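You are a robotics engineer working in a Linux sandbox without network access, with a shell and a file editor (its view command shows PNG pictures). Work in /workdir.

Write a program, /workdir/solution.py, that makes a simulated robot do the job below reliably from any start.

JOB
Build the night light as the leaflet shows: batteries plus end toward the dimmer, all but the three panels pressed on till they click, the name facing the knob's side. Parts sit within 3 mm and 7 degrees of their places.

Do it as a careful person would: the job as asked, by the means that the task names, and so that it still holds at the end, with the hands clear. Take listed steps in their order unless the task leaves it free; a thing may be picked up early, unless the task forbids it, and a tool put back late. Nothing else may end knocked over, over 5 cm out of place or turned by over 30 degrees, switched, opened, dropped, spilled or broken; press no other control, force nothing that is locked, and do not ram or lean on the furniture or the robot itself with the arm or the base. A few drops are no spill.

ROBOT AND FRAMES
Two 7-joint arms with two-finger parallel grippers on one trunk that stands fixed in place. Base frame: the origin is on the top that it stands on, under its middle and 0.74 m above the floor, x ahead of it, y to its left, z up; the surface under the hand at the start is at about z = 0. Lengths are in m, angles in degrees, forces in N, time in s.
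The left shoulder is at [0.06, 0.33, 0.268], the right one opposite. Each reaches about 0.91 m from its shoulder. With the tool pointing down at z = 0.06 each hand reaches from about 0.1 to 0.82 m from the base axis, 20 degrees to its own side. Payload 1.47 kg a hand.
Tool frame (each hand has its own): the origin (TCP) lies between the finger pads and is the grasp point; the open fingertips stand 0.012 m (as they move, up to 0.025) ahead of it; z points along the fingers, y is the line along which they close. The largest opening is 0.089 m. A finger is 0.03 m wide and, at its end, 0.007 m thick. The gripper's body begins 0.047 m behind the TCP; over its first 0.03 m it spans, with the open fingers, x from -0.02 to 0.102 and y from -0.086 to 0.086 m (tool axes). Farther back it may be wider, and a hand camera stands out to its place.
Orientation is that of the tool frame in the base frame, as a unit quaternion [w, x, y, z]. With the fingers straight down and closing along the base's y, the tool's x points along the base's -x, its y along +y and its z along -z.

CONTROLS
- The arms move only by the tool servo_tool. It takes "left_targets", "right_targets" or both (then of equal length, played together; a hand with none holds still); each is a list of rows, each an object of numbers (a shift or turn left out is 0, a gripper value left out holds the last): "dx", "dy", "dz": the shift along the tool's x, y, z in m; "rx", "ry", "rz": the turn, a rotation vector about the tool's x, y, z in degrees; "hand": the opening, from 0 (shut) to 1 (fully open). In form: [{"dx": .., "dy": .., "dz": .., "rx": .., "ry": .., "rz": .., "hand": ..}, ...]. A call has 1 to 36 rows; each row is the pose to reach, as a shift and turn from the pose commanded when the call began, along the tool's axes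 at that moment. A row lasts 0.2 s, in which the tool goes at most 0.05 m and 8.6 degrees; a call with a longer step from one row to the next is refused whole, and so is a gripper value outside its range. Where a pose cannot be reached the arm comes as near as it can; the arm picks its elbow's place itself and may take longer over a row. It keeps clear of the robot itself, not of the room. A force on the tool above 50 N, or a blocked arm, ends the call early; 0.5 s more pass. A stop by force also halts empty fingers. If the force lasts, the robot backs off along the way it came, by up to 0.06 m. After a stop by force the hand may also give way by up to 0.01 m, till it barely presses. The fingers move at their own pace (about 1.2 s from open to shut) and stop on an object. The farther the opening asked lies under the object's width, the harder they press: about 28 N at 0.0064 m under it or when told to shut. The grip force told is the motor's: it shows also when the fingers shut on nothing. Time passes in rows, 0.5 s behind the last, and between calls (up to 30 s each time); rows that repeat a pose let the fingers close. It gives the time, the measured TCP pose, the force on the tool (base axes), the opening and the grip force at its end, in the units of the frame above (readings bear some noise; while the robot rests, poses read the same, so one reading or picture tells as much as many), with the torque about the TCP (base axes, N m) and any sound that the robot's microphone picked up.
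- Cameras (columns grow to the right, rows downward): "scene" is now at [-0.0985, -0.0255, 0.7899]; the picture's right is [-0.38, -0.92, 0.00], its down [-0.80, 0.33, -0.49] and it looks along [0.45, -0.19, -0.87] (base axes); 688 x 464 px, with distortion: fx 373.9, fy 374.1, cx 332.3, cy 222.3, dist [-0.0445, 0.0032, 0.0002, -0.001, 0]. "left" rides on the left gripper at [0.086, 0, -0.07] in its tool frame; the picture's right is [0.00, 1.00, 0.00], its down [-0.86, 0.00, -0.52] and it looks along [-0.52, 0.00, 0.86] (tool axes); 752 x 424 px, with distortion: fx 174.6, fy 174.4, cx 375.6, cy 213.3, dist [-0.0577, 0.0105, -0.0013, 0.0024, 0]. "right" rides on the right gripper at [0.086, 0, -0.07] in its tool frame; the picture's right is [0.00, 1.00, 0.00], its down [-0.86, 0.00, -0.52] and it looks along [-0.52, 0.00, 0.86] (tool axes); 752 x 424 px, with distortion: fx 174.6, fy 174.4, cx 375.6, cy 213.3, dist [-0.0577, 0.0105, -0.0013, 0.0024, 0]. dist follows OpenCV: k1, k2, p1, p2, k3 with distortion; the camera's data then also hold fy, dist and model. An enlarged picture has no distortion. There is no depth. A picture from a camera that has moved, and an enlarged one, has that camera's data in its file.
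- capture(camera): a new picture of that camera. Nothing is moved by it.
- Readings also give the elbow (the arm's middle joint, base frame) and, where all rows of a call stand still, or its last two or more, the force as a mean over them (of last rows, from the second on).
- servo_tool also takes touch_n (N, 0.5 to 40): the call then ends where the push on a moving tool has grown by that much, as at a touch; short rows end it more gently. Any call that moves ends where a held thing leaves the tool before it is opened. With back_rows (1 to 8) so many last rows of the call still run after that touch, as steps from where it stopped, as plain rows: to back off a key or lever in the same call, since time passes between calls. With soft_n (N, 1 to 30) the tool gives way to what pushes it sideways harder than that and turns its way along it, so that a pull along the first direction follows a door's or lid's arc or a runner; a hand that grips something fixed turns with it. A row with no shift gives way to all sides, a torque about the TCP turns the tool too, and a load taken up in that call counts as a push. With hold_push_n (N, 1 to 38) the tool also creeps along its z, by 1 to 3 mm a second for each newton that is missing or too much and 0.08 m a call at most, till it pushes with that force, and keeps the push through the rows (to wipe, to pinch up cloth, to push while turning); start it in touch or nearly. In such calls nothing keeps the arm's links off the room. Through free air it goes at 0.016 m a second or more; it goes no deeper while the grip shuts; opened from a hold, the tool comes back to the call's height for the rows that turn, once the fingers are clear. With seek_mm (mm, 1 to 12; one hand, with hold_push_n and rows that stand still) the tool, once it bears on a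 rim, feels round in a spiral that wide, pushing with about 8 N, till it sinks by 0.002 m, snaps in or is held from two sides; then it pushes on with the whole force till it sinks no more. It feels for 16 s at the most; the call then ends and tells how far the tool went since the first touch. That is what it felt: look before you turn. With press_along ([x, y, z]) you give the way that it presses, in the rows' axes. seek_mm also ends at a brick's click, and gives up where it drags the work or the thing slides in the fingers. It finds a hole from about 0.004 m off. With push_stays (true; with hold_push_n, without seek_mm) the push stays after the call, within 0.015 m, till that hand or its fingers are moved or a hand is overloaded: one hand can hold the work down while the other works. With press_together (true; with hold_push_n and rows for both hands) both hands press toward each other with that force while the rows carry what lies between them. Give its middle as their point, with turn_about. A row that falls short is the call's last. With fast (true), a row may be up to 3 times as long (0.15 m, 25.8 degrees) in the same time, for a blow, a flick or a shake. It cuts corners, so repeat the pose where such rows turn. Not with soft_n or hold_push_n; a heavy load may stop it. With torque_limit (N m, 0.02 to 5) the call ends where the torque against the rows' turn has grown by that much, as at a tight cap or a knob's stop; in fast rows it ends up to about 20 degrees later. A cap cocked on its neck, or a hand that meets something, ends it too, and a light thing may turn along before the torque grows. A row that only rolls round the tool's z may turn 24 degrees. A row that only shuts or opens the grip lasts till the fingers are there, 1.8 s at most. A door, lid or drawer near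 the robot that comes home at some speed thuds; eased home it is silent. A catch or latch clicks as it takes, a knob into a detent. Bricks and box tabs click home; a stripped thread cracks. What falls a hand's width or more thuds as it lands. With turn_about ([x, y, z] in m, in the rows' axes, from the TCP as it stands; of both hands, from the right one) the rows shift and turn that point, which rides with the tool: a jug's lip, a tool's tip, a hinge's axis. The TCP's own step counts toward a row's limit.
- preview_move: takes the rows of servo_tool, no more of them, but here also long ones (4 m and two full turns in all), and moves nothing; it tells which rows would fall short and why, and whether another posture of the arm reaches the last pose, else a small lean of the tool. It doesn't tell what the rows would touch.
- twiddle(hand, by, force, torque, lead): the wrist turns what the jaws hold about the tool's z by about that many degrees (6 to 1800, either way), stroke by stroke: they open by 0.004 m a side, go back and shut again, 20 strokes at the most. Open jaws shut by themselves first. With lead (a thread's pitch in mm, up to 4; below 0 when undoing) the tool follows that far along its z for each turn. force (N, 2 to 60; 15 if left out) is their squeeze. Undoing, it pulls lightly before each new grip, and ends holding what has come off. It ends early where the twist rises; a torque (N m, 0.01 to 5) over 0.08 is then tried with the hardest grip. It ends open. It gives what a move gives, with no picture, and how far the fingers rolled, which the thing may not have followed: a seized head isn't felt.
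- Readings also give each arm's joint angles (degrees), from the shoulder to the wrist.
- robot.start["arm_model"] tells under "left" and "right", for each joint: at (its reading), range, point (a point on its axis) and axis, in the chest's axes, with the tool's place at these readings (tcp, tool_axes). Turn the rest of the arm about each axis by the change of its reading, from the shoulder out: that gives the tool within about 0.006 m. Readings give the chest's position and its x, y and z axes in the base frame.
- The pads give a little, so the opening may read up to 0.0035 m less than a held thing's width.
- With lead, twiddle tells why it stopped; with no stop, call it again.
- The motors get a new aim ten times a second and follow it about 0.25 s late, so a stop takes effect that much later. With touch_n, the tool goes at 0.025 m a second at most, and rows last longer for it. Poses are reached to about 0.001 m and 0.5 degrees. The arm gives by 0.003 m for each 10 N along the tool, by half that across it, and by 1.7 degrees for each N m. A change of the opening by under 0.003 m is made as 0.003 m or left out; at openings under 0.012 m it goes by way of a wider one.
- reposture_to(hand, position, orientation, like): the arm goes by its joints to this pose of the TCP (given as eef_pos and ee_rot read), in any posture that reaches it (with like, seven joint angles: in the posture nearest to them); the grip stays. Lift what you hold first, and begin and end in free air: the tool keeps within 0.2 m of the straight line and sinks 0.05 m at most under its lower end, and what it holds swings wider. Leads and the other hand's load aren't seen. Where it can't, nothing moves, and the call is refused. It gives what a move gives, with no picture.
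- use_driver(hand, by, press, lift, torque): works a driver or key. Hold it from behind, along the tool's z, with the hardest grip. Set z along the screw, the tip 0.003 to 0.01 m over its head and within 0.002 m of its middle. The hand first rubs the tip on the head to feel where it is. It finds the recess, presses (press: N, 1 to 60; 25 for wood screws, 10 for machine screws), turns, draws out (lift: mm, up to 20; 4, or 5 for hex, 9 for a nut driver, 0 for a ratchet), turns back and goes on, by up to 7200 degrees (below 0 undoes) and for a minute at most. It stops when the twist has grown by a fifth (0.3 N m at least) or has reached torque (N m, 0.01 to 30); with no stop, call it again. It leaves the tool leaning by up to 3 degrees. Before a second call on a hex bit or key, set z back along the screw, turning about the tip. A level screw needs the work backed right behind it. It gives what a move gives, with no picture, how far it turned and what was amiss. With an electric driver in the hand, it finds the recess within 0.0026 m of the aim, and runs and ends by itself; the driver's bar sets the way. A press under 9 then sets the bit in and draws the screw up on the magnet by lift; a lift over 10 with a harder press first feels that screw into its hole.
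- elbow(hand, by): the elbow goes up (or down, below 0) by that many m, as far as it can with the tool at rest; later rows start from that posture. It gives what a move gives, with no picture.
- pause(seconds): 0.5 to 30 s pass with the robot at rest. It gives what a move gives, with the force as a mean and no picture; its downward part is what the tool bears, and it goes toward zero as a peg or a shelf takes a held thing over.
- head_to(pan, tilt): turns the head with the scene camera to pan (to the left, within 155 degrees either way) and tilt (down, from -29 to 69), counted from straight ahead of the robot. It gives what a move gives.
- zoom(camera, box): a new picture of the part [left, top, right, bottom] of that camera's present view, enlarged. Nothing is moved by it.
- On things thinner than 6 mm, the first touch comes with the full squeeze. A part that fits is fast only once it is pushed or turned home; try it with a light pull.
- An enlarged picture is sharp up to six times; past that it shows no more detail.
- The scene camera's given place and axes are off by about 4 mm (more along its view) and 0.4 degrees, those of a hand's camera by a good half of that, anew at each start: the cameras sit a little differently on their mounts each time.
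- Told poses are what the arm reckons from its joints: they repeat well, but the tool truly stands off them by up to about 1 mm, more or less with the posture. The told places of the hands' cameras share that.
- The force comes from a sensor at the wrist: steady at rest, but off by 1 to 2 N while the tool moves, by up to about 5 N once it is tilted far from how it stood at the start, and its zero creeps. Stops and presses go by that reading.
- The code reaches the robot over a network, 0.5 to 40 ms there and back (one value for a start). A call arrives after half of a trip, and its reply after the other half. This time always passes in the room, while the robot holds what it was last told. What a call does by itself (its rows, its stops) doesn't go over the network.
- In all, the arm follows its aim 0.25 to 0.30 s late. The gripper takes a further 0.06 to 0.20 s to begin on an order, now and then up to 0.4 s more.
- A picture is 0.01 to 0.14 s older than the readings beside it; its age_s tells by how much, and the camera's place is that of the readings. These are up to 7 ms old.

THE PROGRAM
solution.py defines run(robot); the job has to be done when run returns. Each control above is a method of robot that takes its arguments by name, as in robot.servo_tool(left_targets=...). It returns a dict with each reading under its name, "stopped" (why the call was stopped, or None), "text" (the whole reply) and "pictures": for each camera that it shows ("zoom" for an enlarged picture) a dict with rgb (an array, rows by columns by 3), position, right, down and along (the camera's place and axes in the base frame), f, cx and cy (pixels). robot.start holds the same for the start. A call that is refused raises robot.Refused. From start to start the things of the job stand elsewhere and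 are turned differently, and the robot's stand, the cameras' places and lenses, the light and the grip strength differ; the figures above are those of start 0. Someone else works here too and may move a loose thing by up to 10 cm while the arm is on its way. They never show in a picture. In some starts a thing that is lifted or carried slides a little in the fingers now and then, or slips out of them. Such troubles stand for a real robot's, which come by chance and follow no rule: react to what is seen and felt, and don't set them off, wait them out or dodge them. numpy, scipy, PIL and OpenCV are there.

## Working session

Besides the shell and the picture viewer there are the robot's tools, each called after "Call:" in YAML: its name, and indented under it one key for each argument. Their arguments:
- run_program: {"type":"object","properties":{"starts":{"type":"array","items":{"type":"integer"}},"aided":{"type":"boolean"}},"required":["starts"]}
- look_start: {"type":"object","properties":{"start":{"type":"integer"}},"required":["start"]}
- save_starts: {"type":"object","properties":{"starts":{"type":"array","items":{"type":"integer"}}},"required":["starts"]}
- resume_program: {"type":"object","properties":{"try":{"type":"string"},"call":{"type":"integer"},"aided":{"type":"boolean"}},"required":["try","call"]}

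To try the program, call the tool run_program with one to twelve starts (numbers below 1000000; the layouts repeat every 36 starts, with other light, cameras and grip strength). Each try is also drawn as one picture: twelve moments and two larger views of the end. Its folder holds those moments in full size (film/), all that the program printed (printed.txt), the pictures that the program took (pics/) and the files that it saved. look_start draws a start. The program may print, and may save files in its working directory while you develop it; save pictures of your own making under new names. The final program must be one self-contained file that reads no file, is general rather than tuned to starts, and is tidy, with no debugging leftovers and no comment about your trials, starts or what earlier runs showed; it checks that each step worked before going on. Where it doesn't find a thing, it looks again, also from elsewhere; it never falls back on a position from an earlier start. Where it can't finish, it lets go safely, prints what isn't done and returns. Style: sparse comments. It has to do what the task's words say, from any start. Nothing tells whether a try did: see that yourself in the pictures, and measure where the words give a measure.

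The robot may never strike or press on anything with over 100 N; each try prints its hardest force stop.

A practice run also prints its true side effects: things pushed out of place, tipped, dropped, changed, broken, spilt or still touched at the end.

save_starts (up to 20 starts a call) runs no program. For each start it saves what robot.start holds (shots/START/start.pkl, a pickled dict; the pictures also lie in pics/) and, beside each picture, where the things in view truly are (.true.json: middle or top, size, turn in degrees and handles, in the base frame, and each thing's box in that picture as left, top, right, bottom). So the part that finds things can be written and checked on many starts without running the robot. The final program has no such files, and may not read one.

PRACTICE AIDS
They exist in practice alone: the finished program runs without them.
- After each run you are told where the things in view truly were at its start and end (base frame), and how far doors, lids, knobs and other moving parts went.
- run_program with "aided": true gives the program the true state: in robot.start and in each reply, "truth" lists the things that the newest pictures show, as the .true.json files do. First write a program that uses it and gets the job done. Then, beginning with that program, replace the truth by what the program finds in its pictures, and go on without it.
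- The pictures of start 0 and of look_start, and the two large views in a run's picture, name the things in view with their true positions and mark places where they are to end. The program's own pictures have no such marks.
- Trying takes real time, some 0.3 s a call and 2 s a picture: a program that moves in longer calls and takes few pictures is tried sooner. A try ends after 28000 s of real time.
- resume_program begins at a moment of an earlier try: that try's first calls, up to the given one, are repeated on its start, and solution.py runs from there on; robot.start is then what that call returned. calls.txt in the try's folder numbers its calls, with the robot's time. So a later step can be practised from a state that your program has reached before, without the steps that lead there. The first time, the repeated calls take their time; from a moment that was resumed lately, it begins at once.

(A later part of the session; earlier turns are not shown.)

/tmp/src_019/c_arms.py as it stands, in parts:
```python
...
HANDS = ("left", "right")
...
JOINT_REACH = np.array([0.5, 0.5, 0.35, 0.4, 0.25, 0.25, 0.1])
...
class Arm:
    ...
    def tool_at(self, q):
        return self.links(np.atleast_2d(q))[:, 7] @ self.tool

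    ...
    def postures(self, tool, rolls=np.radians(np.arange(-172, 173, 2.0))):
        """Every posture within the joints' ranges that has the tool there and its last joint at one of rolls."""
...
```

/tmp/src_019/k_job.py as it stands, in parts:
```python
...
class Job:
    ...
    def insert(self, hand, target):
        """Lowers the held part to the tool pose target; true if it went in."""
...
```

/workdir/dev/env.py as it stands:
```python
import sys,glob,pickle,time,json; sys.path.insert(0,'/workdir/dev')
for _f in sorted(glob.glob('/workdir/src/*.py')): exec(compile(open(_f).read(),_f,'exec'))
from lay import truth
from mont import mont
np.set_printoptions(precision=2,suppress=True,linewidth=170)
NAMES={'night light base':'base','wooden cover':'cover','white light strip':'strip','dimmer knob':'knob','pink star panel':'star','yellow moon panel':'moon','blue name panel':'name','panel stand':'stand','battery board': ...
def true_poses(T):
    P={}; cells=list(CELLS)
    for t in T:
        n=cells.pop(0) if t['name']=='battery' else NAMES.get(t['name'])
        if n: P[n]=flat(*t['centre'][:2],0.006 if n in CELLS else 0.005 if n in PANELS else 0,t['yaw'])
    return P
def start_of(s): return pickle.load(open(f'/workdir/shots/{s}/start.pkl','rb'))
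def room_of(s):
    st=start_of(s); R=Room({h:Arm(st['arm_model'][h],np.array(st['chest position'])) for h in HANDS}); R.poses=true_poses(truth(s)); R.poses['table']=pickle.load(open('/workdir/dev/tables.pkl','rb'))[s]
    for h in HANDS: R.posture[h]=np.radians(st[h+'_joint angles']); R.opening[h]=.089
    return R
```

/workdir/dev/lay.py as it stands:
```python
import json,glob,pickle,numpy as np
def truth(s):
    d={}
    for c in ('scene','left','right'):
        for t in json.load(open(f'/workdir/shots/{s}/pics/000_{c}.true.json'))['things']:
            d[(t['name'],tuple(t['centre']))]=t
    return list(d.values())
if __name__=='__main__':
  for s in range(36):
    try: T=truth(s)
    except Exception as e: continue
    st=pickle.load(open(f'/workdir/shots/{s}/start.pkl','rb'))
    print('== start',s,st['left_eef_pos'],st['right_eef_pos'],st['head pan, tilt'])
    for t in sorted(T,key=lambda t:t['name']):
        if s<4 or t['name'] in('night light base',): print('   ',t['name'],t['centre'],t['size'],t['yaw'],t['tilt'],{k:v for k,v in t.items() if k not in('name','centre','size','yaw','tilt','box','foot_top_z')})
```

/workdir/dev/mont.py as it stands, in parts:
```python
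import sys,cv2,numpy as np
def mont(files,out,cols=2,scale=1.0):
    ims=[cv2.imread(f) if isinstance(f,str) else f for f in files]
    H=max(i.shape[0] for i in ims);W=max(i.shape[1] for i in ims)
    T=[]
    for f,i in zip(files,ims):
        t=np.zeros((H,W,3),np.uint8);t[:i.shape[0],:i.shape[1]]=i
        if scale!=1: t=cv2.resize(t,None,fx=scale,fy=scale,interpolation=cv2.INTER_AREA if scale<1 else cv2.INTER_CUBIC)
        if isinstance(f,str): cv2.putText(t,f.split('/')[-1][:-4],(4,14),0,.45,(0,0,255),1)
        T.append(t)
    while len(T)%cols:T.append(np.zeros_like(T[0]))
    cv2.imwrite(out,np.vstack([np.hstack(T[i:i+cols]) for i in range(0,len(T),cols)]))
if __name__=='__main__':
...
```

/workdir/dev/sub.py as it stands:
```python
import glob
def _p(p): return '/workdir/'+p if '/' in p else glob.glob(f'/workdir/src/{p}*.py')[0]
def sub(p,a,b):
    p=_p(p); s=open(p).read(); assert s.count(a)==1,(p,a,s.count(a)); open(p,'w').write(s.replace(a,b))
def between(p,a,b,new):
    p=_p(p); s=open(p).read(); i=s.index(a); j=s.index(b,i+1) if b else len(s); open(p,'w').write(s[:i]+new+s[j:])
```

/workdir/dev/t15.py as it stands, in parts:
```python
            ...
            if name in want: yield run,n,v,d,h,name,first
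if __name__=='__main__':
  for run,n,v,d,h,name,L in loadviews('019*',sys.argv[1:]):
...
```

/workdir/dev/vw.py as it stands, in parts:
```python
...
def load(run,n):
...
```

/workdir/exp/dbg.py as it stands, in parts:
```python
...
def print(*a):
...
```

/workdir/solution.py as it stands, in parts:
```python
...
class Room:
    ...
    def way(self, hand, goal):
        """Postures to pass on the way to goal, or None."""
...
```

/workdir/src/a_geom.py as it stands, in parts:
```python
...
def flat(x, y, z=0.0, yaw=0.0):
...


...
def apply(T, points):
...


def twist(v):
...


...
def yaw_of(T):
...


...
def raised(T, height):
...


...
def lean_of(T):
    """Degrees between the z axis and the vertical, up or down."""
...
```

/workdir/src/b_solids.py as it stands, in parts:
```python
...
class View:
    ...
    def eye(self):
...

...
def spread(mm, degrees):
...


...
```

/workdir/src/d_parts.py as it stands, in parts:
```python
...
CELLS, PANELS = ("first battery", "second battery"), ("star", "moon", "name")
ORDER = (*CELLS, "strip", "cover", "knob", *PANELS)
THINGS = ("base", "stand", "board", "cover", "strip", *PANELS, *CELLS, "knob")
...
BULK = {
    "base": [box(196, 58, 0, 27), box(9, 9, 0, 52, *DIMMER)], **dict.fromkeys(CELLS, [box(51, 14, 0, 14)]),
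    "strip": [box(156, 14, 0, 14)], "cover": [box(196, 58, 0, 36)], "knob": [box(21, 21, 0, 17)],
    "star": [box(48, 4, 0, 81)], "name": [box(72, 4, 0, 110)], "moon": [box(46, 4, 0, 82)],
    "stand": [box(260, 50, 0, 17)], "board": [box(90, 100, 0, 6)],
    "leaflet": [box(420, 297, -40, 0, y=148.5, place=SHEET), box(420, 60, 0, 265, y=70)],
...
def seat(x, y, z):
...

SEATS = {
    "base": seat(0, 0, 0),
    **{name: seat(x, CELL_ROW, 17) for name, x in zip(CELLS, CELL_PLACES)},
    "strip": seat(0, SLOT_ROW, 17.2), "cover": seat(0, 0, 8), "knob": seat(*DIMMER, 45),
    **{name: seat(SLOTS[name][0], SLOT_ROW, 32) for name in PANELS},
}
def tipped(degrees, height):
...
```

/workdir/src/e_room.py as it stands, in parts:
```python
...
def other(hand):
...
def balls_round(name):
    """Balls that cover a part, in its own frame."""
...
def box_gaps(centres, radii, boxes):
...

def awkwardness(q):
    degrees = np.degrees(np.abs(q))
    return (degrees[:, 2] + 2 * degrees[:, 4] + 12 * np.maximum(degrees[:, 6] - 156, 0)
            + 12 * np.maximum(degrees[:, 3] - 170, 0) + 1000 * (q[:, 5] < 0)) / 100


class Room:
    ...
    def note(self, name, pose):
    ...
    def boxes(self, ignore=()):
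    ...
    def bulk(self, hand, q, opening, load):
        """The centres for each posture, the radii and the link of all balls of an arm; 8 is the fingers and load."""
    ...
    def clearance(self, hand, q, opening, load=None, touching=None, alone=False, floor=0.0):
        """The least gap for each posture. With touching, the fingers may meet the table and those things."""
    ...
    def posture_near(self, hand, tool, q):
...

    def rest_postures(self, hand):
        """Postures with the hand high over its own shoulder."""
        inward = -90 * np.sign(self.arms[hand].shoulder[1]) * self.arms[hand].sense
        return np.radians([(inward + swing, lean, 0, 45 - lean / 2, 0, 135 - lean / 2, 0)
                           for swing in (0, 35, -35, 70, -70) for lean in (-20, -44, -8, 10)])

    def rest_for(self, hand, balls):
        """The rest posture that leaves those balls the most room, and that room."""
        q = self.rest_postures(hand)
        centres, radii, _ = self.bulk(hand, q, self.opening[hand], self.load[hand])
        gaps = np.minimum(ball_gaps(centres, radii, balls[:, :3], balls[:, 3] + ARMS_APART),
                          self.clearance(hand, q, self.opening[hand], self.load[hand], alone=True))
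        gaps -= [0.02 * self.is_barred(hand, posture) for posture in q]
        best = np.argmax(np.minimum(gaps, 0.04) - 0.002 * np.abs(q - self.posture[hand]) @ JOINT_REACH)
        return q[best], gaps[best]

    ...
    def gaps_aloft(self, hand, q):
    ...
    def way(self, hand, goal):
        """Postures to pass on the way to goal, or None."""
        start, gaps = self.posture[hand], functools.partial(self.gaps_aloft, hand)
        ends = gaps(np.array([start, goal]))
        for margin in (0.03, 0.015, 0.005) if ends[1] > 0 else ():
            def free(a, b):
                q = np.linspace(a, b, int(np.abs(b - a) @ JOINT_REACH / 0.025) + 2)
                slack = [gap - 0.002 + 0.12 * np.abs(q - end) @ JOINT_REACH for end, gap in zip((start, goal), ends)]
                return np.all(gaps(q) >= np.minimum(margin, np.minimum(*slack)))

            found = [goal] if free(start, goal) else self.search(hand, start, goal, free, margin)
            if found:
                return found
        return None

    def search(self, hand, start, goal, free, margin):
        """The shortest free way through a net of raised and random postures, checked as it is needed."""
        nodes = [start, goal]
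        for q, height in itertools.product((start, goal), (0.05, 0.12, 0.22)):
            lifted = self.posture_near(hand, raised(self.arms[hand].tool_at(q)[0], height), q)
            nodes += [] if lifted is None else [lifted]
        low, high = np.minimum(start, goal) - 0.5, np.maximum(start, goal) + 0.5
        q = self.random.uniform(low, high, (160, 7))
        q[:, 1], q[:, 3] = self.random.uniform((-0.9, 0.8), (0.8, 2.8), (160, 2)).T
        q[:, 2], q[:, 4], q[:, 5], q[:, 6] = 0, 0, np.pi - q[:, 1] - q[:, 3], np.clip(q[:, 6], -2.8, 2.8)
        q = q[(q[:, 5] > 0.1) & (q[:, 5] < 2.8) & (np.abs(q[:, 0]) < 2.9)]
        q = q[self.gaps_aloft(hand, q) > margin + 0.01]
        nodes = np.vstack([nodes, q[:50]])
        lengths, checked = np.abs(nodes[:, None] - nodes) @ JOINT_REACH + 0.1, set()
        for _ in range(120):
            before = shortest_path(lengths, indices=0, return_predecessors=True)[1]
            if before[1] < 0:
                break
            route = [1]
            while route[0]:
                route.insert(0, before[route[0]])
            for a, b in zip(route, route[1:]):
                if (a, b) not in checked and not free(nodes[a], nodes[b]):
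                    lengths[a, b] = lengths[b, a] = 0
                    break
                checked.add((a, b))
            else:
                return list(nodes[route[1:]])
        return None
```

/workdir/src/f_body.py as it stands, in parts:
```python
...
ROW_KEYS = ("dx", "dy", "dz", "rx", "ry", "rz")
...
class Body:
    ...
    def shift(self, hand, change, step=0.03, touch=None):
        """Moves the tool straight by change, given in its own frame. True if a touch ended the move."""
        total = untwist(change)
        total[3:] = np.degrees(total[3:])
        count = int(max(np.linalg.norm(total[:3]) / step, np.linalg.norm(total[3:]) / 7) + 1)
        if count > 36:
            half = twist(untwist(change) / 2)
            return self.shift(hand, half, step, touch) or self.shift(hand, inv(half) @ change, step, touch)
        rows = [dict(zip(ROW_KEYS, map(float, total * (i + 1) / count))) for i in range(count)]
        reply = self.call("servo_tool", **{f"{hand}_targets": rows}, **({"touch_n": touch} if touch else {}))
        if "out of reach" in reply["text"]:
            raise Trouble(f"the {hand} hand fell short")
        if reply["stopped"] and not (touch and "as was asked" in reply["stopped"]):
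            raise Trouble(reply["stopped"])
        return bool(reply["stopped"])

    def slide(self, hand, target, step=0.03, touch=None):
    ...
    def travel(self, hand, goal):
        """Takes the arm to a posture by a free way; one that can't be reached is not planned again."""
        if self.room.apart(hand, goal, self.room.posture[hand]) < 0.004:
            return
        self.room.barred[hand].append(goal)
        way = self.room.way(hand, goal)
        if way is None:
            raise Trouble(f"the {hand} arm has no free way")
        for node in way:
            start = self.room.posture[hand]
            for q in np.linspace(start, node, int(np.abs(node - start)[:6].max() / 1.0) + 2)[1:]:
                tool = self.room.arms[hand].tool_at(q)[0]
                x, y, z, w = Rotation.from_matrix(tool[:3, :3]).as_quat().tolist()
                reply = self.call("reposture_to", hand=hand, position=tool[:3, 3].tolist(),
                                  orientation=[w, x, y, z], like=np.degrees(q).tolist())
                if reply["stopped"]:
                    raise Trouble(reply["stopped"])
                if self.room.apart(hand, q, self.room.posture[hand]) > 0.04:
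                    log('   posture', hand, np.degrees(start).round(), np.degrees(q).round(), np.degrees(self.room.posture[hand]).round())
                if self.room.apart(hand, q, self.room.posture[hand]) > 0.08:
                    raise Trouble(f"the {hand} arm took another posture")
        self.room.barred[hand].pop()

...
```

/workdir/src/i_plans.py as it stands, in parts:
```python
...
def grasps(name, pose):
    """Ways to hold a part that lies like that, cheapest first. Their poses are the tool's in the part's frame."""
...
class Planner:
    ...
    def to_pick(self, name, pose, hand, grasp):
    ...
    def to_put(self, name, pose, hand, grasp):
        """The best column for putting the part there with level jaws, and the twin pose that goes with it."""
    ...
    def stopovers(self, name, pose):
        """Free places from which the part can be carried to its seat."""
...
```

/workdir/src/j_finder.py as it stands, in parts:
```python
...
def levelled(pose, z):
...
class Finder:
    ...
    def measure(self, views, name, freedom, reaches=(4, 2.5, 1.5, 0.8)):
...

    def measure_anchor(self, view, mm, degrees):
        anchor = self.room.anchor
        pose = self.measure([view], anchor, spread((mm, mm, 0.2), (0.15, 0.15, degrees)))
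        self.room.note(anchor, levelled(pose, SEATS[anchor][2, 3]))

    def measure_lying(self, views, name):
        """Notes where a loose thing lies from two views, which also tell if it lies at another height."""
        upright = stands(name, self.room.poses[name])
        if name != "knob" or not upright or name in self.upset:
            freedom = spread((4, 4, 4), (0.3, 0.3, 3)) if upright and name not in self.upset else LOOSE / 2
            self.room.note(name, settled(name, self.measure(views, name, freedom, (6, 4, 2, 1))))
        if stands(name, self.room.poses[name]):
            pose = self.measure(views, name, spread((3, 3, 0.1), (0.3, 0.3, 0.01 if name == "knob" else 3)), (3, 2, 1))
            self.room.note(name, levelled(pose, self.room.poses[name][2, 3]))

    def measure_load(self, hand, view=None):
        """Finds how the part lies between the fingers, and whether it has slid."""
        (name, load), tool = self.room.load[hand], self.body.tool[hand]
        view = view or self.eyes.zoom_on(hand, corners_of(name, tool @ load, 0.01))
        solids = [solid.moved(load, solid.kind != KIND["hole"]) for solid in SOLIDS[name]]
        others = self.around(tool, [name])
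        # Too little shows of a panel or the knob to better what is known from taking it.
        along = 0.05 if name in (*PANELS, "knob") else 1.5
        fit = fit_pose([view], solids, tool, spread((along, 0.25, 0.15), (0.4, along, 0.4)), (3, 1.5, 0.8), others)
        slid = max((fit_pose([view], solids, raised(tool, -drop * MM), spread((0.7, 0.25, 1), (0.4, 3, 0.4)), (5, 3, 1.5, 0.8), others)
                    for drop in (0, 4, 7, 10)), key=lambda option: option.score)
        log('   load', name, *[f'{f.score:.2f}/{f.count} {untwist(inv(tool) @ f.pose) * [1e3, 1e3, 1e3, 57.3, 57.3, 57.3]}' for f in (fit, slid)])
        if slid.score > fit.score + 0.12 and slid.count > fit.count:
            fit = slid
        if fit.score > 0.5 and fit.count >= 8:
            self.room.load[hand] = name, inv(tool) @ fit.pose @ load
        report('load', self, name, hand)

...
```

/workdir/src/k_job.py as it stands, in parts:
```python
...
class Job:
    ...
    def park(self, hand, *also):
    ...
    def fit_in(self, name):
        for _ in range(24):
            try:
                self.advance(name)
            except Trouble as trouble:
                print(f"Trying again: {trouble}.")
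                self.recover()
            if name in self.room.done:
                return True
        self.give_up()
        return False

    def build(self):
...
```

```bash
cd /workdir/dev && python3 - <<'E'
from sub import *
sub('j','''        anchor = self.room.anchor
        pose = self.measure([view], anchor, spread((mm, mm, 0.2), (0.15, 0.15, degrees)))
        self.room.note(anchor, levelled(pose, SEATS[anchor][2, 3]))''','''        """The base's shadow would mislead about its height, so that is taken as known."""
        anchor = self.room.anchor
        pose = self.measure([view], anchor, spread((mm, mm, 0.15 if anchor == "base" else 0.7), (0.2, 0.2, degrees)))
        self.room.note(anchor, levelled(pose, pose[2, 3]))''')
E
cat > mock.py <<'E'
from env import *
import env, traceback
from multiprocessing import Pool
OUT=[]
def log(*a,level=1):
    if a[0]=='plan': OUT.append(f'{a[1][:2]}:{a[2][0]}{a[3]:.0f}'+(f'/t{a[5]}' if a[5] else ''))
env.log=log; env.report=lambda *a:None; env.print=lambda s:OUT.append('<'+s.replace('Trying again: ','')+'>')
class Rob:
    class Refused(Exception): pass
    def __init__(s,n): s.start=start_of(n)
def mock(s,fall=None):
    job=Job(Rob(s)); B,R,F=job.body,job.room,job.finder; T=true_poses(truth(s)); T['table']=pickle.load(open('/workdir/dev/tables.pkl','rb'))[s]
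    st=dict(calls=0,gap=1,fall=fall)
    def setq(h,q): R.posture[h]=q; B.tool[h]=R.arms[h].tool_at(q)[0]
    for h in HANDS: setq(h,R.posture[h])
    def call(control,**k):
        st['calls']+=1; rep=dict(text='',stopped=None)
        if control=='reposture_to':
            h=k['hand']; q=np.radians(k['like']); g=R.clearance(h,np.linspace(R.posture[h],q,8),R.opening[h],R.load[h]).min(); st['gap']=min(st['gap'],g); setq(h,q)
            if R.load[h] and st['fall'] and R.load[h][0]==st['fall'][0]:
                T[st['fall'][0]]=st['fall'][1]; st['fall']=None; R.opening[h]=0; rep['stopped']='left the tool'
        if control=='servo_tool':
            h='left' if 'left_targets' in k else 'right'; T0=B.tool[h]
            for r in k[h+'_targets']:
                if 'hand' in r:
                    R.opening[h]=r['hand']*.089 if r['hand'] or not st.get('pick') else job.grasp.width; continue
                v=np.array([r[x] for x in ROW_KEYS]); v[3:]=np.radians(v[3:]); q=R.posture_near(h,T0@twist(v),R.posture[h])
                if q is None: rep['text']='out of reach'; break
                setq(h,q); g=R.clearance(h,q[None],R.opening[h],None,touching=list(R.poses))[0]; st['gap']=min(st['gap'],g)
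        return rep
    B.call=call
    def survey():
        R.poses.update({n:T[n] for n in ('table','leaflet')}); F.missing.update(THINGS)
    def take_stock(v):
        for n in list(F.missing): R.poses[n]=T[n]; F.missing.remove(n)
    def bear_down(h,aim,force,depth,till_click=False):
        B.slide(h,aim); B.clicks+=till_click; return 0.0
    job.survey=survey; F.take_stock=take_stock; job.bear_down=bear_down
    for m in ('spot','measure_lying','measure_load','measure_anchor','confirm'): setattr(F,m,lambda *a:None)
    job.eyes.zoom_on=job.eyes.overview=lambda *a:None; job.eyes.calibrate=lambda h:job.eyes.calibrated.add(h)
    pick=job.pick
    def pick2(n):
        st['pick']=True
        try: pick(n)
        finally: st['pick']=False
    job.pick=pick2
    sa=job.step_aside
    def sa2(h,reaches,low=0.):
        r=sa(h,reaches,low)
        if abs(np.linalg.norm(r[0])-reaches[0])>1e-4 or r[1]!=low: OUT.append(f'aside{np.linalg.norm(r[0])*1e3:.0f},{r[1]*1e3:.0f}')
        return r
    job.step_aside=sa2
    return job,st,T
def one(s):
    OUT.clear(); t0=time.time(); job,st,T=mock(s)
    try:
        job.build()
        for h in HANDS: job.park(h)
    except Exception: OUT.append(traceback.format_exc()[-400:])
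    return f'{s:2d} '+' '.join(OUT)[:700]+f" | {len(job.room.done)} gap {st['gap']*1e3:.0f} calls {st['calls']} {time.time()-t0:.0f}s"
if __name__=='__main__':
    for l in Pool(2).imap(one,list(map(int,sys.argv[1:])) or range(36)): print(l,flush=True)
E
OMP_NUM_THREADS=1 timeout 560 python3 mock.py 0 1 3 10
```

```text
 0 fi:l18 se:l18 st:l20 co:r12 kn:l17 st:r16 mo:r19 na:r16 | 8 gap 10 calls 217 6s
 1 fi:l19 se:l19 st:l19 <the left hand fell short.> co:r2/t30 kn:l14/t15 st:r14 mo:r19 na:r17 | 8 gap 10 calls 220 8s
 3 fi:r4/t24 se:r19 <the right hand fell short.> se:r19 <the right hand fell short.> se:r19 <the right hand fell short.> se:r19 <the right hand fell short.> se:r19 <the right hand fell short.> se:r19 <the right hand fell short.> se:r19 <the right hand fell short.> se:r19 <the right hand fell short.> se:r19 <the right hand fell short.> se:r19 <the right hand fell short.> se:r19 <the right hand fell short.> se:r19 <the right hand fell short.> se:r19 <the right hand fell short.> se:r19 <the right hand fell short.> se:r19 <the right hand fell short.> se:r19 <the right hand fell short.> se:r19 <the right hand fell short.> se:r19 <the right hand fell short.> se:r19 <the right hand fell short.> se:r19 | 1 gap 12 calls 230 4s
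10 fi:l15 se:l17 st:l20 co:r12/t15 co:r11/t15 kn:l9/t30 st:l12/t30 mo:r16 na:r13 | 8 gap 7 calls 246 19s
```

```bash
cd /workdir/dev && python3 - <<'E'
from mock import *
for s in (1,3):
    job,st,T=mock(s); rec=job.recover
    def recover():
        e=sys.exc_info(); print(s,[f'{f.name}:{f.lineno}' for f in traceback.extract_tb(e[2])], job.body.tool[job.hand][:3,3], np.degrees(job.room.posture[job.hand]).round()); raise SystemExit
    job.recover=recover
    try: job.build()
    except SystemExit: pass
E
```

```text
1 ['fit_in:314', 'advance:278', 'pick2:44', 'pick:164', 'rise:60', 'nudge:69', 'shift:60'] [0.4  0.04 0.14] [ 69.   3. -29. 130.   2.  47.  33.]
3 ['fit_in:314', 'advance:276', 'place:235', 'let_go:170', 'shift:60'] [ 0.3  -0.05  0.05] [ 29.   1.  20. 151.  -1.  29.  64.]
```

```bash
cd /workdir/dev && python3 - <<'E'
from sub import *
between('e','    def posture_near(','    def rest_postures','''    def posture_near(self, hand, tool, q):
        found = self.arms[hand].postures(tool, q[6] + np.radians(np.r_[-12:-2, -2:2:0.2, 2:13]))
        steps = found - q
        # With the upper arm upright, its first and third joints may make up for each other.
        steps[:, 2] += steps[:, 0]
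        steps[:, 0] *= min(0.25 + 2 * abs(q[1]), 1)
        costs = np.abs(steps) @ (0.5, 1, 0.3, 1, 1, 1, 2)
        return found[costs.argmin()] if len(found) and np.abs(steps[costs.argmin()]).max() < 1.0 else None

''')
E
OMP_NUM_THREADS=1 timeout 560 python3 mock.py
```

```text
 0 fi:l18 se:l18 st:l20 co:r12 kn:l17 st:r16 mo:r19 na:r16 | 8 gap 10 calls 217 5s
 1 fi:l19 se:l19 st:l19 co:r2/t30 kn:l14/t15 st:r14 mo:r19 na:r17 | 8 gap 10 calls 215 8s
 2 fi:l18 se:l19 st:l17 co:l15 aside85,66 kn:l17 st:r17 mo:r11/t15 na:r14 | 8 gap 10 calls 205 7s
 3 fi:r4/t24 se:r19 st:r4/t15 co:l19 kn:r16 st:r19 mo:r19 na:r17 | 8 gap 10 calls 218 9s
 4 fi:l19 se:l19 st:l19 co:r13/t15 kn:l17 st:r18 mo:r19 na:r17 | 8 gap 10 calls 205 5s
 5 fi:r19 se:r20 st:r20 co:l17 <the left arm has no free way.> <the left arm has no free way.> kn:l16 st:l20 mo:l19 na:r14 | 8 gap 10 calls 217 35s
 6 fi:l19 se:l20 st:l20 co:r13/t15 kn:l16 st:r19 mo:r19 na:r16 | 8 gap 10 calls 208 5s
 7 fi:l5/t12 se:l16 st:l18 co:r6/t30 aside105,33 kn:l17 st:r16 mo:r19 na:r16 | 8 gap 10 calls 210 7s
 8 fi:r19 se:r20 st:r19 co:l19 kn:l17 st:l19 mo:r19 na:r17 | 8 gap 10 calls 205 6s
 9 fi:l19 se:l19 st:r13 co:r12/t15 kn:r17 st:r20 mo:r20 na:r17 | 8 gap 2 calls 203 6s
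10 fi:l15 se:l17 st:l20 co:r12/t15 co:r11/t15 kn:l9/t30 st:l12/t30 mo:r16 na:r13 | 8 gap 7 calls 246 18s
11 fi:r19 se:r18 st:l20 co:r13 aside105,33 kn:l16 st:r19 mo:r20 na:r17 | 8 gap 10 calls 210 5s
12 fi:l18 se:l15 st:l16 co:r2/t15 <the left arm has no free way.> <the left arm has no free way.> <the left arm has no free way.> kn:r10/t30 st:r12/t15 mo:r19 na:r13 | 8 gap 7 calls 230 37s
13  274, in advance
    self.search(needed)
    ~~~~~~~~~~~^^^^^^^^
  File "/workdir/src/k_job.py", line 106, in search
    self.finder.take_stock(self.eyes.overview())
    ~~~~~~~~~~~~~~~~~~~~~~^^^^^^^^^^^^^^^^^^^^^^
  File "/workdir/dev/mock.py", line 35, in take_stock
    for n in list(F.missing): R.poses[n]=T[n]; F.missing.remove(n)
                                         ~^^^
KeyError: 'board'
 | 0 gap 52 calls 5 0s
14 fi:r18 se:r10 st:r19 co:l17 kn:l17 st:l19 mo:r19 na:r17 | 8 gap 10 calls 207 7s
15 fi:r19 se:l19 st:r19 co:l17 kn:l17 st:r19 mo:r19 na:r17 | 8 gap 10 calls 214 7s
16 fi:l17 se:r19 st:r19 co:l8 aside105,0 kn:r16 st:r20 mo:r20 na:r17 | 8 gap 10 calls 211 6s
17 fi:r19 se:r19 st:l18 co:r11/t15 kn:r16 st:l19 mo:r19 na:r17 | 8 gap 10 calls 216 9s
18 fi:r19 se:r19 st:r19 co:l13 kn:l17 st:l19 mo:r19 na:r17 | 8 gap 10 calls 215 9s
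19  274, in advance
    self.search(needed)
    ~~~~~~~~~~~^^^^^^^^
  File "/workdir/src/k_job.py", line 106, in search
    self.finder.take_stock(self.eyes.overview())
    ~~~~~~~~~~~~~~~~~~~~~~^^^^^^^^^^^^^^^^^^^^^^
  File "/workdir/dev/mock.py", line 35, in take_stock
    for n in list(F.missing): R.poses[n]=T[n]; F.missing.remove(n)
                                         ~^^^
KeyError: 'board'
 | 0 gap 52 calls 5 0s
20 fi:r19 se:r20 st:l19 co:r13 kn:l16 st:r19 mo:r19 na:r17 | 8 gap 10 calls 208 5s
21 fi:r19 se:r20 st:r18 co:r12/t15 kn:l17 st:r15 mo:r19 na:r17 | 8 gap 10 calls 213 6s
22 fi:r19 se:r19 st:r19 co:r10/t15 kn:r17 st:l19 mo:l19 na:r16 | 8 gap 10 calls 205 6s
23 fi:l13 se:r17 st:r4 co:r16 aside85,66 kn:l17 st:l16 mo:r19 na:r16 | 8 gap -28 calls 227 10s
24 fi:r19 se:r19 st:r19 co:r9/t15 kn:r17 st:r19 mo:r18 na:r17 | 8 gap 10 calls 200 6s
25 fi:l16 se:l19 st:l19 co:r19 kn:r17 st:r20 mo:r20 na:r17 | 8 gap 10 calls 201 6s
26 fi:l19 se:l19 st:l15 co:l20 kn:r16 st:l19 mo:l19 na:r16 | 8 gap 10 calls 205 6s
27  274, in advance
    self.search(needed)
    ~~~~~~~~~~~^^^^^^^^
  File "/workdir/src/k_job.py", line 106, in search
    self.finder.take_stock(self.eyes.overview())
    ~~~~~~~~~~~~~~~~~~~~~~^^^^^^^^^^^^^^^^^^^^^^
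  File "/workdir/dev/mock.py", line 35, in take_stock
    for n in list(F.missing): R.poses[n]=T[n]; F.missing.remove(n)
                                         ~^^^
KeyError: 'board'
 | 0 gap 50 calls 6 0s
28 fi:r19 se:r18 st:l20 co:l16 kn:l17 st:r19 mo:r20 na:r17 | 8 gap 10 calls 213 5s
29 fi:r16 se:r19 st:r19 co:r13/t15 kn:r16 st:r19 mo:r19 na:r17 | 8 gap 10 calls 217 5s
30 fi:r11/t12 se:r19 st:r19 co:l19 kn:l17 st:l18 mo:r18 na:r17 | 8 gap 10 calls 209 6s
31 fi:l19 se:r19 st:r19 co:l18 kn:l17 st:r19 mo:r20 na:r17 | 8 gap 10 calls 214 6s
32 fi:l19 se:r19 st:l19 co:l19 kn:r17 st:l19 mo:l19 na:r13/t15 | 8 gap 9 calls 211 4s
33 fi:r19 se:r19 st:r20 co:l16 kn:l17 st:r19 mo:r20 na:r17 | 8 gap 10 calls 215 5s
34 fi:r19 se:r20 st:r19 co:l14 kn:r16 st:r18 mo:r20 na:r17 | 8 gap 10 calls 205 7s
35  274, in advance
    self.search(needed)
    ~~~~~~~~~~~^^^^^^^^
  File "/workdir/src/k_job.py", line 106, in search
    self.finder.take_stock(self.eyes.overview())
    ~~~~~~~~~~~~~~~~~~~~~~^^^^^^^^^^^^^^^^^^^^^^
  File "/workdir/dev/mock.py", line 35, in take_stock
    for n in list(F.missing): R.poses[n]=T[n]; F.missing.remove(n)
                                         ~^^^
KeyError: 'board'
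 | 0 gap 48 calls 5 0s
```

```bash
cd /workdir/dev && sed -i 's/for n in list(F.missing): R.poses\[n\]=T\[n\]; F.missing.remove(n)/for n in F.missing\&set(T): R.poses[n]=T[n]; F.missing.remove(n)/' mock.py && OMP_NUM_THREADS=1 python3 - <<'E'
from mock import *
for s in (5,12,23):
    job,st,T=mock(s); R=job.room; way=R.way
    def way2(h,g):
        w=way(h,g)
        if w is None:
            print(s,[f.name for f in traceback.extract_stack()[-5:-1]],h,R.load[h] and R.load[h][0],'from',np.degrees(R.posture[h]).round(),job.body.tool[h][:3,3],'to',np.degrees(g).round(),R.arms[h].tool_at(g)[0,:3,3],'gaps',R.gaps_aloft(h,np.array([R.posture[h],g]))*1e3,'partner',np.degrees(R.posture[other(h)]).round())
        return w
    R.way=way2; call=job.body.call
    def call2(c,**k):
        g=st['gap']; r=call(c,**k)
        if st['gap']<min(g,0): print(s,c,[f'{f.name}:{f.lineno}' for f in traceback.extract_stack()[-6:-1]],st['gap'],job.hand,job.body.tool[job.hand][:3,3],np.degrees(R.posture[job.hand]).round())
        return r
    job.body.call=call2
    job.build()
E
```

```text
5 ['fit_in', 'advance', 'press', 'go'] left None from [ 167.    4. -120.  133.    4.   49.   10.] [0.35 0.01 0.15] to [160.  10.   0.  40.   0. 130.   0.] [-0.31  0.2   0.58] gaps [44.95 57.26] partner [ 55.  -8.   0.  49.   0. 139.   0.]
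5 ['advance', 'press', 'go', 'travel'] left None from [ 167.    4. -120.  133.    4.   49.   10.] [0.35 0.01 0.15] to [160.  10.   0.  40.   0. 130.   0.] [-0.31  0.2   0.58] gaps [44.95 57.26] partner [ 55.  -8.   0.  49.   0. 139.   0.]
5 ['fit_in', 'advance', 'press', 'go'] left None from [ 167.    4. -120.  133.    4.   49.   10.] [0.35 0.01 0.15] to [160.  -8.   0.  49.   0. 139.   0.] [-0.18  0.24  0.63] gaps [44.95 52.23] partner [ 55.  -8.   0.  49.   0. 139.   0.]
5 ['advance', 'press', 'go', 'travel'] left None from [ 167.    4. -120.  133.    4.   49.   10.] [0.35 0.01 0.15] to [160.  -8.   0.  49.   0. 139.   0.] [-0.18  0.24  0.63] gaps [44.95 52.23] partner [ 55.  -8.   0.  49.   0. 139.   0.]
12 ['advance', 'press', 'go', 'travel'] left None from [160.  10.   0.  40.   0. 130.   0.] [-0.31  0.2   0.58] to [ 87.  11.  -4. 115.   1.  53.  24.] [ 0.12 -0.17  0.15] gaps [57.09 44.03] partner [ 55.  -8.   0.  49.   0. 139.   0.]
12 ['advance', 'press', 'go', 'travel'] left None from [160.  10.   0.  40.   0. 130.   0.] [-0.31  0.2   0.58] to [ 87.  11.  -4. 115.   1.  53.  54.] [ 0.12 -0.17  0.15] gaps [57.09 40.92] partner [ 55.  -8.   0.  49.   0. 139.   0.]
12 ['advance', 'press', 'go', 'travel'] left None from [160.  10.   0.  40.   0. 130.   0.] [-0.31  0.2   0.58] to [ 87.  11.  -4. 115.   1.  53. -66.] [ 0.12 -0.17  0.15] gaps [57.09 25.74] partner [ 90.  -8.   0.  49.   0. 139.   0.]Traceback (most recent call last):
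  File "<stdin>", line 15, in <module>
  File "/workdir/src/k_job.py", line 326, in build
    if not self.fit_in(name) and name not in PANELS:
           ~~~~~~~~~~~^^^^^^
  File "/workdir/src/k_job.py", line 314, in fit_in
    self.advance(name)
    ~~~~~~~~~~~~^^^^^^
  File "/workdir/src/k_job.py", line 274, in advance
    self.search(needed)
    ~~~~~~~~~~~^^^^^^^^
  File "/workdir/src/k_job.py", line 101, in search
    self.park(hand)
    ~~~~~~~~~^^^^^^
  File "/workdir/src/k_job.py", line 25, in park
    self.body.travel(hand, self.room.rest_for(hand, balls)[0])
    ~~~~~~~~~~~~~~~~^^^^^^^^^^^^^^^^^^^^^^^^^^^^^^^^^^^^^^^^^^
  File "/workdir/src/f_body.py", line 89, in travel
    reply = self.call("reposture_to", hand=hand, position=tool[:3, 3].tolist(),
                      orientation=[w, x, y, z], like=np.degrees(q).tolist())
  File "<stdin>", line 12, in call2
KeyError: None
```

```bash
cd /workdir/dev && python3 - <<'E'
from sub import *
sub('e','''        nodes = np.vstack([nodes, q[:50]])''','''        nodes = np.vstack([nodes, q[:60]])''')
sub('e','''        q = q[(q[:, 5] > 0.1) & (q[:, 5] < 2.8) & (np.abs(q[:, 0]) < 2.9)]
''','''        q = np.vstack([self.rest_postures(hand), q[(q[:, 5] > 0.1) & (q[:, 5] < 2.8) & (np.abs(q[:, 0]) < 2.9)]])
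''')
E
OMP_NUM_THREADS=1 python3 mock.py 5 12 13 19 27 35;  OMP_NUM_THREADS=1 python3 - <<'E'
from mock import *
R=room_of(23)
for h in HANDS:
    q=R.posture[h]; print(h,np.degrees(q).round(),R.arms[h].tool_at(q)[0,:3,3],R.clearance(h,q[None],.089),R.clearance(h,q[None],.089,alone=True))
    c,r,l=R.bulk(h,q[None],.089,None)
    print({n:round(box_gaps(c[:,l>1],r[l>1],[(P@p,hf) for p,hf in BULK[n]])[0],3) for n,P in R.poses.items() if n in('leaflet','table')})
E
```

```text
 5 fi:r19 se:r20 st:r20 co:l17 <the left arm has no free way.> <the left arm has no free way.> kn:l16 st:l20 mo:l19 na:r14 | 8 gap 10 calls 216 30s
12 fi:l18 se:l15 st:l16 co:r2/t15 <the left arm has no free way.> co:r2/t15 <the left arm has no free way.> co:r2/t15 kn:r10/t30 st:r12/t15 mo:r19 na:r13 | 8 gap 8 calls 225 51s
13 fi:l15 se:r17 st:l20 co:r16 kn:r-7/t30 st:r16 mo:r19 na:r16 | 8 gap 5 calls 228 9s
19 fi:r19 se:r20 st:l10 co:l19 kn:r16 st:r20 mo:r20 na:r17 | 8 gap 10 calls 205 5s
27 fi:r19 se:r19 st:r18 co:r14 kn:r14/t15 aside0,0 st:l19 mo:l19 na:r15 | 8 gap 10 calls 218 9s
35 fi:r19 se:r20 st:r19 co:r13/t15 kn:l17 st:r19 mo:r19 na:r17 | 8 gap 10 calls 203 5s
left [   6.   18.   31.   93.  -10.   72. -141.] [0.53 0.03 0.25] [-0.03] [-0.03]
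{'leaflet': np.float64(-0.028), 'table': np.float64(0.064)}
right [-63. -23.  50. 127.  18.  69. 157.] [ 0.46 -0.38  0.25] [0.16] [0.16]
{'leaflet': np.float64(0.263), 'table': np.float64(0.286)}
```

```bash
cd /workdir/dev && OMP_NUM_THREADS=1 python3 - <<'E'
from mock import *
for s in (5,12):
    R=room_of(s); R.posture['right']=np.radians([55,-8,0,49,0,139,0])
    print('j1',list(range(20,171,15)))
    for lean in (-44,-20,-8,10):
        q=np.radians([(j,lean,0,45-lean/2,0,135-lean/2,0) for j in range(20,171,15)])
        print(s,lean,(R.gaps_aloft('left',q)*1e3).round().astype(int), R.arms['left'].tool_at(q[5])[0,:3,3])
E
```

```text
j1 [20, 35, 50, 65, 80, 95, 110, 125, 140, 155, 170]
5 -44 [9 9 9 9 9 9 9 9 9 9 9] [0.06 0.36 0.61]
5 -20 [38 38 38 38 38 38 38 38 38 38 38] [0.05 0.17 0.64]
5 -8 [52 52 52 28 26 52 13  2 42 52 52] [0.04 0.08 0.63]
5 10 [ 73  73  -3 -39 -41  14 -51 -79 -35  35  73] [ 0.03 -0.06  0.58]
j1 [20, 35, 50, 65, 80, 95, 110, 125, 140, 155, 170]
12 -44 [9 9 9 9 9 9 9 9 9 9 9] [0.06 0.36 0.61]
12 -20 [38 38 38 38 38 38 38 38 38 38 38] [0.05 0.17 0.64]
12 -8 [52 52 52 28 26 52 13  2 42 52 52] [0.04 0.08 0.63]
12 10 [ 73  73  -3 -39 -41  14 -51 -79 -36  35  73] [ 0.03 -0.06  0.58]
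```

```bash
cd /workdir/dev && python3 - <<'E'
from sub import *
between('e','    def rest_postures(','    def rest_for','''    def rest_postures(self, hand):
        """Postures with the hand high over its own shoulder."""
        inward = -90 * np.sign(self.arms[hand].shoulder[1]) * self.arms[hand].sense
        return np.array([folded(inward + swing, lean) for swing in (0, 35, -35, 70, -70)
                         for lean in (-20, -44, -8, 10) if swing <= 0 or lean <= -20])

''')
sub('e','''def awkwardness(q):''','''def folded(heading, lean):
    return np.radians((heading, lean, 0, 45 - lean / 2, 0, 135 - lean / 2, 0))


def awkwardness(q):''')
between('e','''            found = [goal] if free(start, goal)''',None,'''            if free(start, goal):
                return [goal]
            for extra in (0, 50):
                found = self.search(self.waypoints(hand, start, goal, extra, margin), free)
                if found:
                    return found
        return None

    def waypoints(self, hand, start, goal, extra, margin):
        """Start and goal, raised and folded postures over them, and so many random ones."""
        nodes = [start, goal]
        for q in (start, goal):
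            tool = self.arms[hand].tool_at(q)[0]
            lifted = [self.posture_near(hand, raised(tool, height), q) for height in (0.05, 0.12, 0.22)]
            heading = np.clip(np.degrees(q[0] + q[2]), -165, 165)
            nodes += [posture for posture in lifted if posture is not None] + [folded(heading, -20), folded(heading, 0)]
        q = self.random.uniform(np.minimum(start, goal) - 0.5, np.maximum(start, goal) + 0.5, (160, 7))
        q[:, 1], q[:, 3] = self.random.uniform((-0.9, 0.8), (0.8, 2.8), (160, 2)).T
        q[:, 2], q[:, 4], q[:, 5], q[:, 6] = 0, 0, np.pi - q[:, 1] - q[:, 3], np.clip(q[:, 6], -2.8, 2.8)
        q = np.vstack([self.rest_postures(hand)[:1], q[(q[:, 5] > 0.1) & (q[:, 5] < 2.8) & (np.abs(q[:, 0]) < 2.9)]])
        return np.vstack([nodes, q[self.gaps_aloft(hand, q) > margin + 0.005][:extra + 1]])

    @staticmethod
    def search(nodes, free):
        """The shortest free way from the first node to the second; its legs are checked as they are needed."""
        lengths, checked = np.abs(nodes[:, None] - nodes) @ JOINT_REACH + 0.1, set()
        for _ in range(120):
            before = shortest_path(lengths, indices=0, return_predecessors=True)[1]
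            if before[1] < 0:
                break
            route = [1]
            while route[0]:
                route.insert(0, before[route[0]])
            for a, b in zip(route, route[1:]):
                if (a, b) not in checked and not free(nodes[a], nodes[b]):
                    lengths[a, b] = lengths[b, a] = 0
                    break
                checked.add((a, b))
            else:
                return list(nodes[route[1:]])
        return None
''')
E
OMP_NUM_THREADS=1 timeout 560 python3 mock.py | awk '/</ || !/\| 8 gap (7|8|9|1[0-9]) / || /aside/'
```

```text
 2 fi:l18 se:l19 st:l17 co:l15 aside85,66 kn:l17 st:r17 mo:r11/t15 na:r14 | 8 gap 10 calls 206 6s
 7 fi:l5/t12 se:l16 st:l18 co:r6/t30 aside105,33 kn:l17 st:r16 mo:r19 na:r16 | 8 gap 10 calls 212 8s
 9 fi:l19 se:l19 st:r13 co:r12/t15 kn:r17 st:r20 mo:r20 na:r17 | 8 gap 2 calls 202 6s
11 fi:r19 se:r18 st:l20 co:r13 aside105,33 kn:l16 st:r19 mo:r20 na:r17 | 8 gap 10 calls 211 6s
13 fi:l15 se:r17 st:l20 co:r16 kn:r-7/t30 st:r16 mo:r19 na:r16 | 8 gap 5 calls 231 9s
23 fi:l13 se:r17 st:r4 co:r16 aside85,66 kn:l17 st:l16 mo:r19 na:r16 | 8 gap -28 calls 234 11s
27 fi:r19 se:r19 st:r18 co:r14 kn:r14/t15 aside0,0 st:l19 mo:l19 na:r15 | 8 gap 10 calls 219 9s
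```

```bash
cd /workdir/dev && cat > mock2.py <<'E'
from mock import *
def two(a):
    s,name,kind=a; rng=np.random.default_rng(s*7+len(name)+kind)
    OUT.clear(); t0=time.time(); job,st,T=mock(s); R=job.room
    job.survey(); job.search(set())
    for n in ORDER[:ORDER.index(name)]: R.poses[n]=R.seat(n); R.built.append(n); R.done.append(n)
    rest={0:tipped(-90,2),1:tipped(90,2)}[kind] if name in PANELS else [tipped(90,10.7),tipped(180,17)][kind] if name=='knob' else np.eye(4)
    a0=R.poses.pop(name)[:2,3]; b0=R.seat(name)[:2,3]
    for k in range(300):
        p=a0+(b0-a0)*rng.uniform()**2+rng.normal(size=2)*.04; P=flat(*p,0,rng.uniform(0,360))@rest
        b=balls_round(name)
        if box_gaps(apply(P,b[:,:3])[None],b[:,3],R.boxes())[0]>0: break
    R.poses[name]=P; gap=box_gaps(apply(P,b[:,:3])[None],b[:,3],R.boxes())[0]
    n0=[0]; rec=job.recover
    def recover():
        n0[0]+=1
        if n0[0]>2: raise StopIteration
        rec()
    job.recover=recover
    try: ok=job.fit_in(name)
    except StopIteration: ok=False
    except Exception: ok=None; OUT.append(traceback.format_exc()[-400:])
    return f'{s:2d} {name} {kind} {ok} at {p.round(2)} free {gap*1e3:.0f} '+' '.join(dict.fromkeys(OUT))[:150]+f" gap {st['gap']*1e3:.0f} {time.time()-t0:.0f}s"
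if __name__=='__main__':
    names=sys.argv[1].split(','); S=range(int(sys.argv[2]),int(sys.argv[3]))
    for l in Pool(2).imap(two,[(s,names[s%len(names)].replace('cell',CELLS[0]),(s//len(names))%2) for s in S]): print(l,flush=True)
E
OMP_NUM_THREADS=1 timeout 560 python3 mock2.py star,moon,name 0 24
```

```text
 0 star 0 False at [ 0.35 -0.32] free -9 <no hand can take the star.> gap 52 32s
 1 moon 0 False at [ 0.42 -0.43] free -9 <no hand can take the moon.> gap 52 34s
 2 name 0 True at [ 0.43 -0.44] free -9 na:r15/t45 gap 12 3s
 3 star 1 True at [ 0.31 -0.2 ] free -9 st:l1/t55 aside0,0 st:l10/t45 gap 6 6s
 4 moon 1 True at [ 0.38 -0.41] free -9 mo:r13/t90 mo:r7/t45 gap 13 2s
 5 name 1 True at [ 0.28 -0.22] free -9 na:l13/t70 na:l14/t45 aside60,0 gap 8 3s
 6 star 0 True at [ 0.35 -0.35] free -9 st:r13/t90 st:l3/t55 gap 9 4s
 7 moon 0 False at [ 0.31 -0.2 ] free -9 <no hand can take the moon.> gap 52 38s
 8 name 0 True at [ 0.37 -0.45] free -9 na:r10/t90 na:r13/t45 gap 17 2s
 9 star 1 True at [ 0.38 -0.19] free -9 st:r11/t55 gap 17 3s
10 moon 1 True at [ 0.3  -0.39] free -9 mo:r16/t45 gap 23 1s
11 name 1 True at [ 0.43 -0.45] free -9 na:r14/t45 gap 12 1s
12 star 0 False at [ 0.29 -0.22] free -9 <no hand can take the star.> gap 52 32s
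13 moon 0 True at [ 0.45 -0.11] free -9 mo:l14/t90 mo:l15/t45 gap 20 2s
14 name 0 True at [ 0.42 -0.28] free -9 na:r6/t45 aside60,0 gap 11 3s
15 star 1 True at [ 0.37 -0.29] free -9 st:l17/t45 gap 27 1s
16 moon 1 False at [ 0.23 -0.19] free -9 <no hand can take the moon.> gap 38 32s
17 name 1 False at [ 0.37 -0.33] free -9 <no hand can take the name.> gap 52 19s
18 star 0 True at [ 0.32 -0.21] free -9 st:l6/t55 gap 10 1s
19 moon 0 True at [ 0.32 -0.14] free -9 mo:r13/t90 mo:r16/t45 gap 10 2s
20 name 0 True at [ 0.39 -0.3 ] free -9 na:l1/t70 na:r16/t45 gap 5 3s
21 star 1 False at [ 0.27 -0.25] free -9 <no hand can take the star.> gap 52 30s
22 moon 1 False at [ 0.32 -0.28] free -9 <no hand can take the moon.> gap 37 38s
23 name 1 False at [ 0.45 -0.29] free -9 <no hand can take the name.> gap -28 19s
```

```bash
cd /workdir/dev && python3 - <<'E'
from sub import *
sub('dev/mock2.py','''def two(a):
    s,name,kind=a;''','''def setup(a):
    s,name,kind=a;''')
sub('dev/mock2.py','''    R.poses[name]=P; gap=box_gaps(apply(P,b[:,:3])[None],b[:,3],R.boxes())[0]
''','''    gap=box_gaps(apply(P,b[:,:3])[None],b[:,3],R.boxes())[0]; R.poses[name]=P
    return job,st,p,gap
def two(a):
    s,name,kind=a; t0=time.time(); job,st,p,gap=setup(a)
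''')
E
OMP_NUM_THREADS=1 python3 - <<'E'
from mock2 import *
for a in ((0,'star',0),(1,'moon',0),(7,'moon',0),(12,'star',0),(16,'moon',1),(17,'name',1),(21,'star',1),(22,'moon',1),(23,'name',1)):
    job,st,p,gap=setup(a); R,P,n=job.room,job.planner,a[1]; pose=R.poses[n]
    ok=[(h[0],round(lean_of(pose@g.pose))) for g in grasps(n,pose) for h in HANDS if P.to_pick(n,pose,h,g)]
    put=[(h[0],round(lean_of(g.pose))) for g in grasps(n,pose) for h in HANDS if P.to_put(n,R.seat(n),h,g)]
    print(a,p,f'yaw {yaw_of(pose):.0f} gap {gap*1e3:.0f}','pick',ok,'put',put,'stop',len(list(itertools.islice(P.stopovers(n,pose),5))))
E
```

```text
(0, 'star', 0) [ 0.35 -0.32] yaw 63 gap 30 pick [('l', 20), ('l', 0), ('r', 0), ('l', 0), ('r', 0)] put [] stop 0
(1, 'moon', 0) [ 0.42 -0.43] yaw 10 gap 8 pick [] put [('r', 45), ('r', 45), ('l', 35), ('r', 35), ('l', 35), ('r', 35), ('r', 55), ('r', 55)] stop 5
(7, 'moon', 0) [ 0.31 -0.2 ] yaw 32 gap 12 pick [] put [('l', 35), ('l', 35)] stop 5
(12, 'star', 0) [ 0.29 -0.22] yaw 113 gap 25 pick [('l', 20), ('l', 0), ('r', 0), ('l', 0), ('r', 0)] put [] stop 0
(16, 'moon', 1) [ 0.23 -0.19] yaw 130 gap 30 pick [('l', 20), ('r', 20), ('l', 20), ('r', 20), ('l', 0), ('r', 0), ('l', 0), ('r', 0)] put [('r', 45), ('r', 35)] stop 0
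(17, 'name', 1) [ 0.37 -0.33] yaw -2 gap 41 pick [('r', 45), ('r', 55), ('r', 35), ('r', 35), ('r', 20), ('r', 20), ('r', 0), ('r', 0)] put [] stop 0
(21, 'star', 1) [ 0.27 -0.25] yaw 33 gap 38 pick [('r', 45), ('r', 35), ('r', 35), ('r', 20), ('r', 20), ('l', 0), ('r', 0), ('l', 0), ('r', 0)] put [] stop 0
(22, 'moon', 1) [ 0.32 -0.28] yaw -55 gap 30 pick [('l', 20), ('l', 20), ('l', 0), ('r', 0), ('l', 0), ('r', 0)] put [] stop 0
(23, 'name', 1) [ 0.45 -0.29] yaw 7 gap 25 pick [('r', 45), ('r', 55), ('r', 35), ('r', 35), ('r', 20), ('r', 20), ('r', 0), ('r', 0)] put [] stop 0
```

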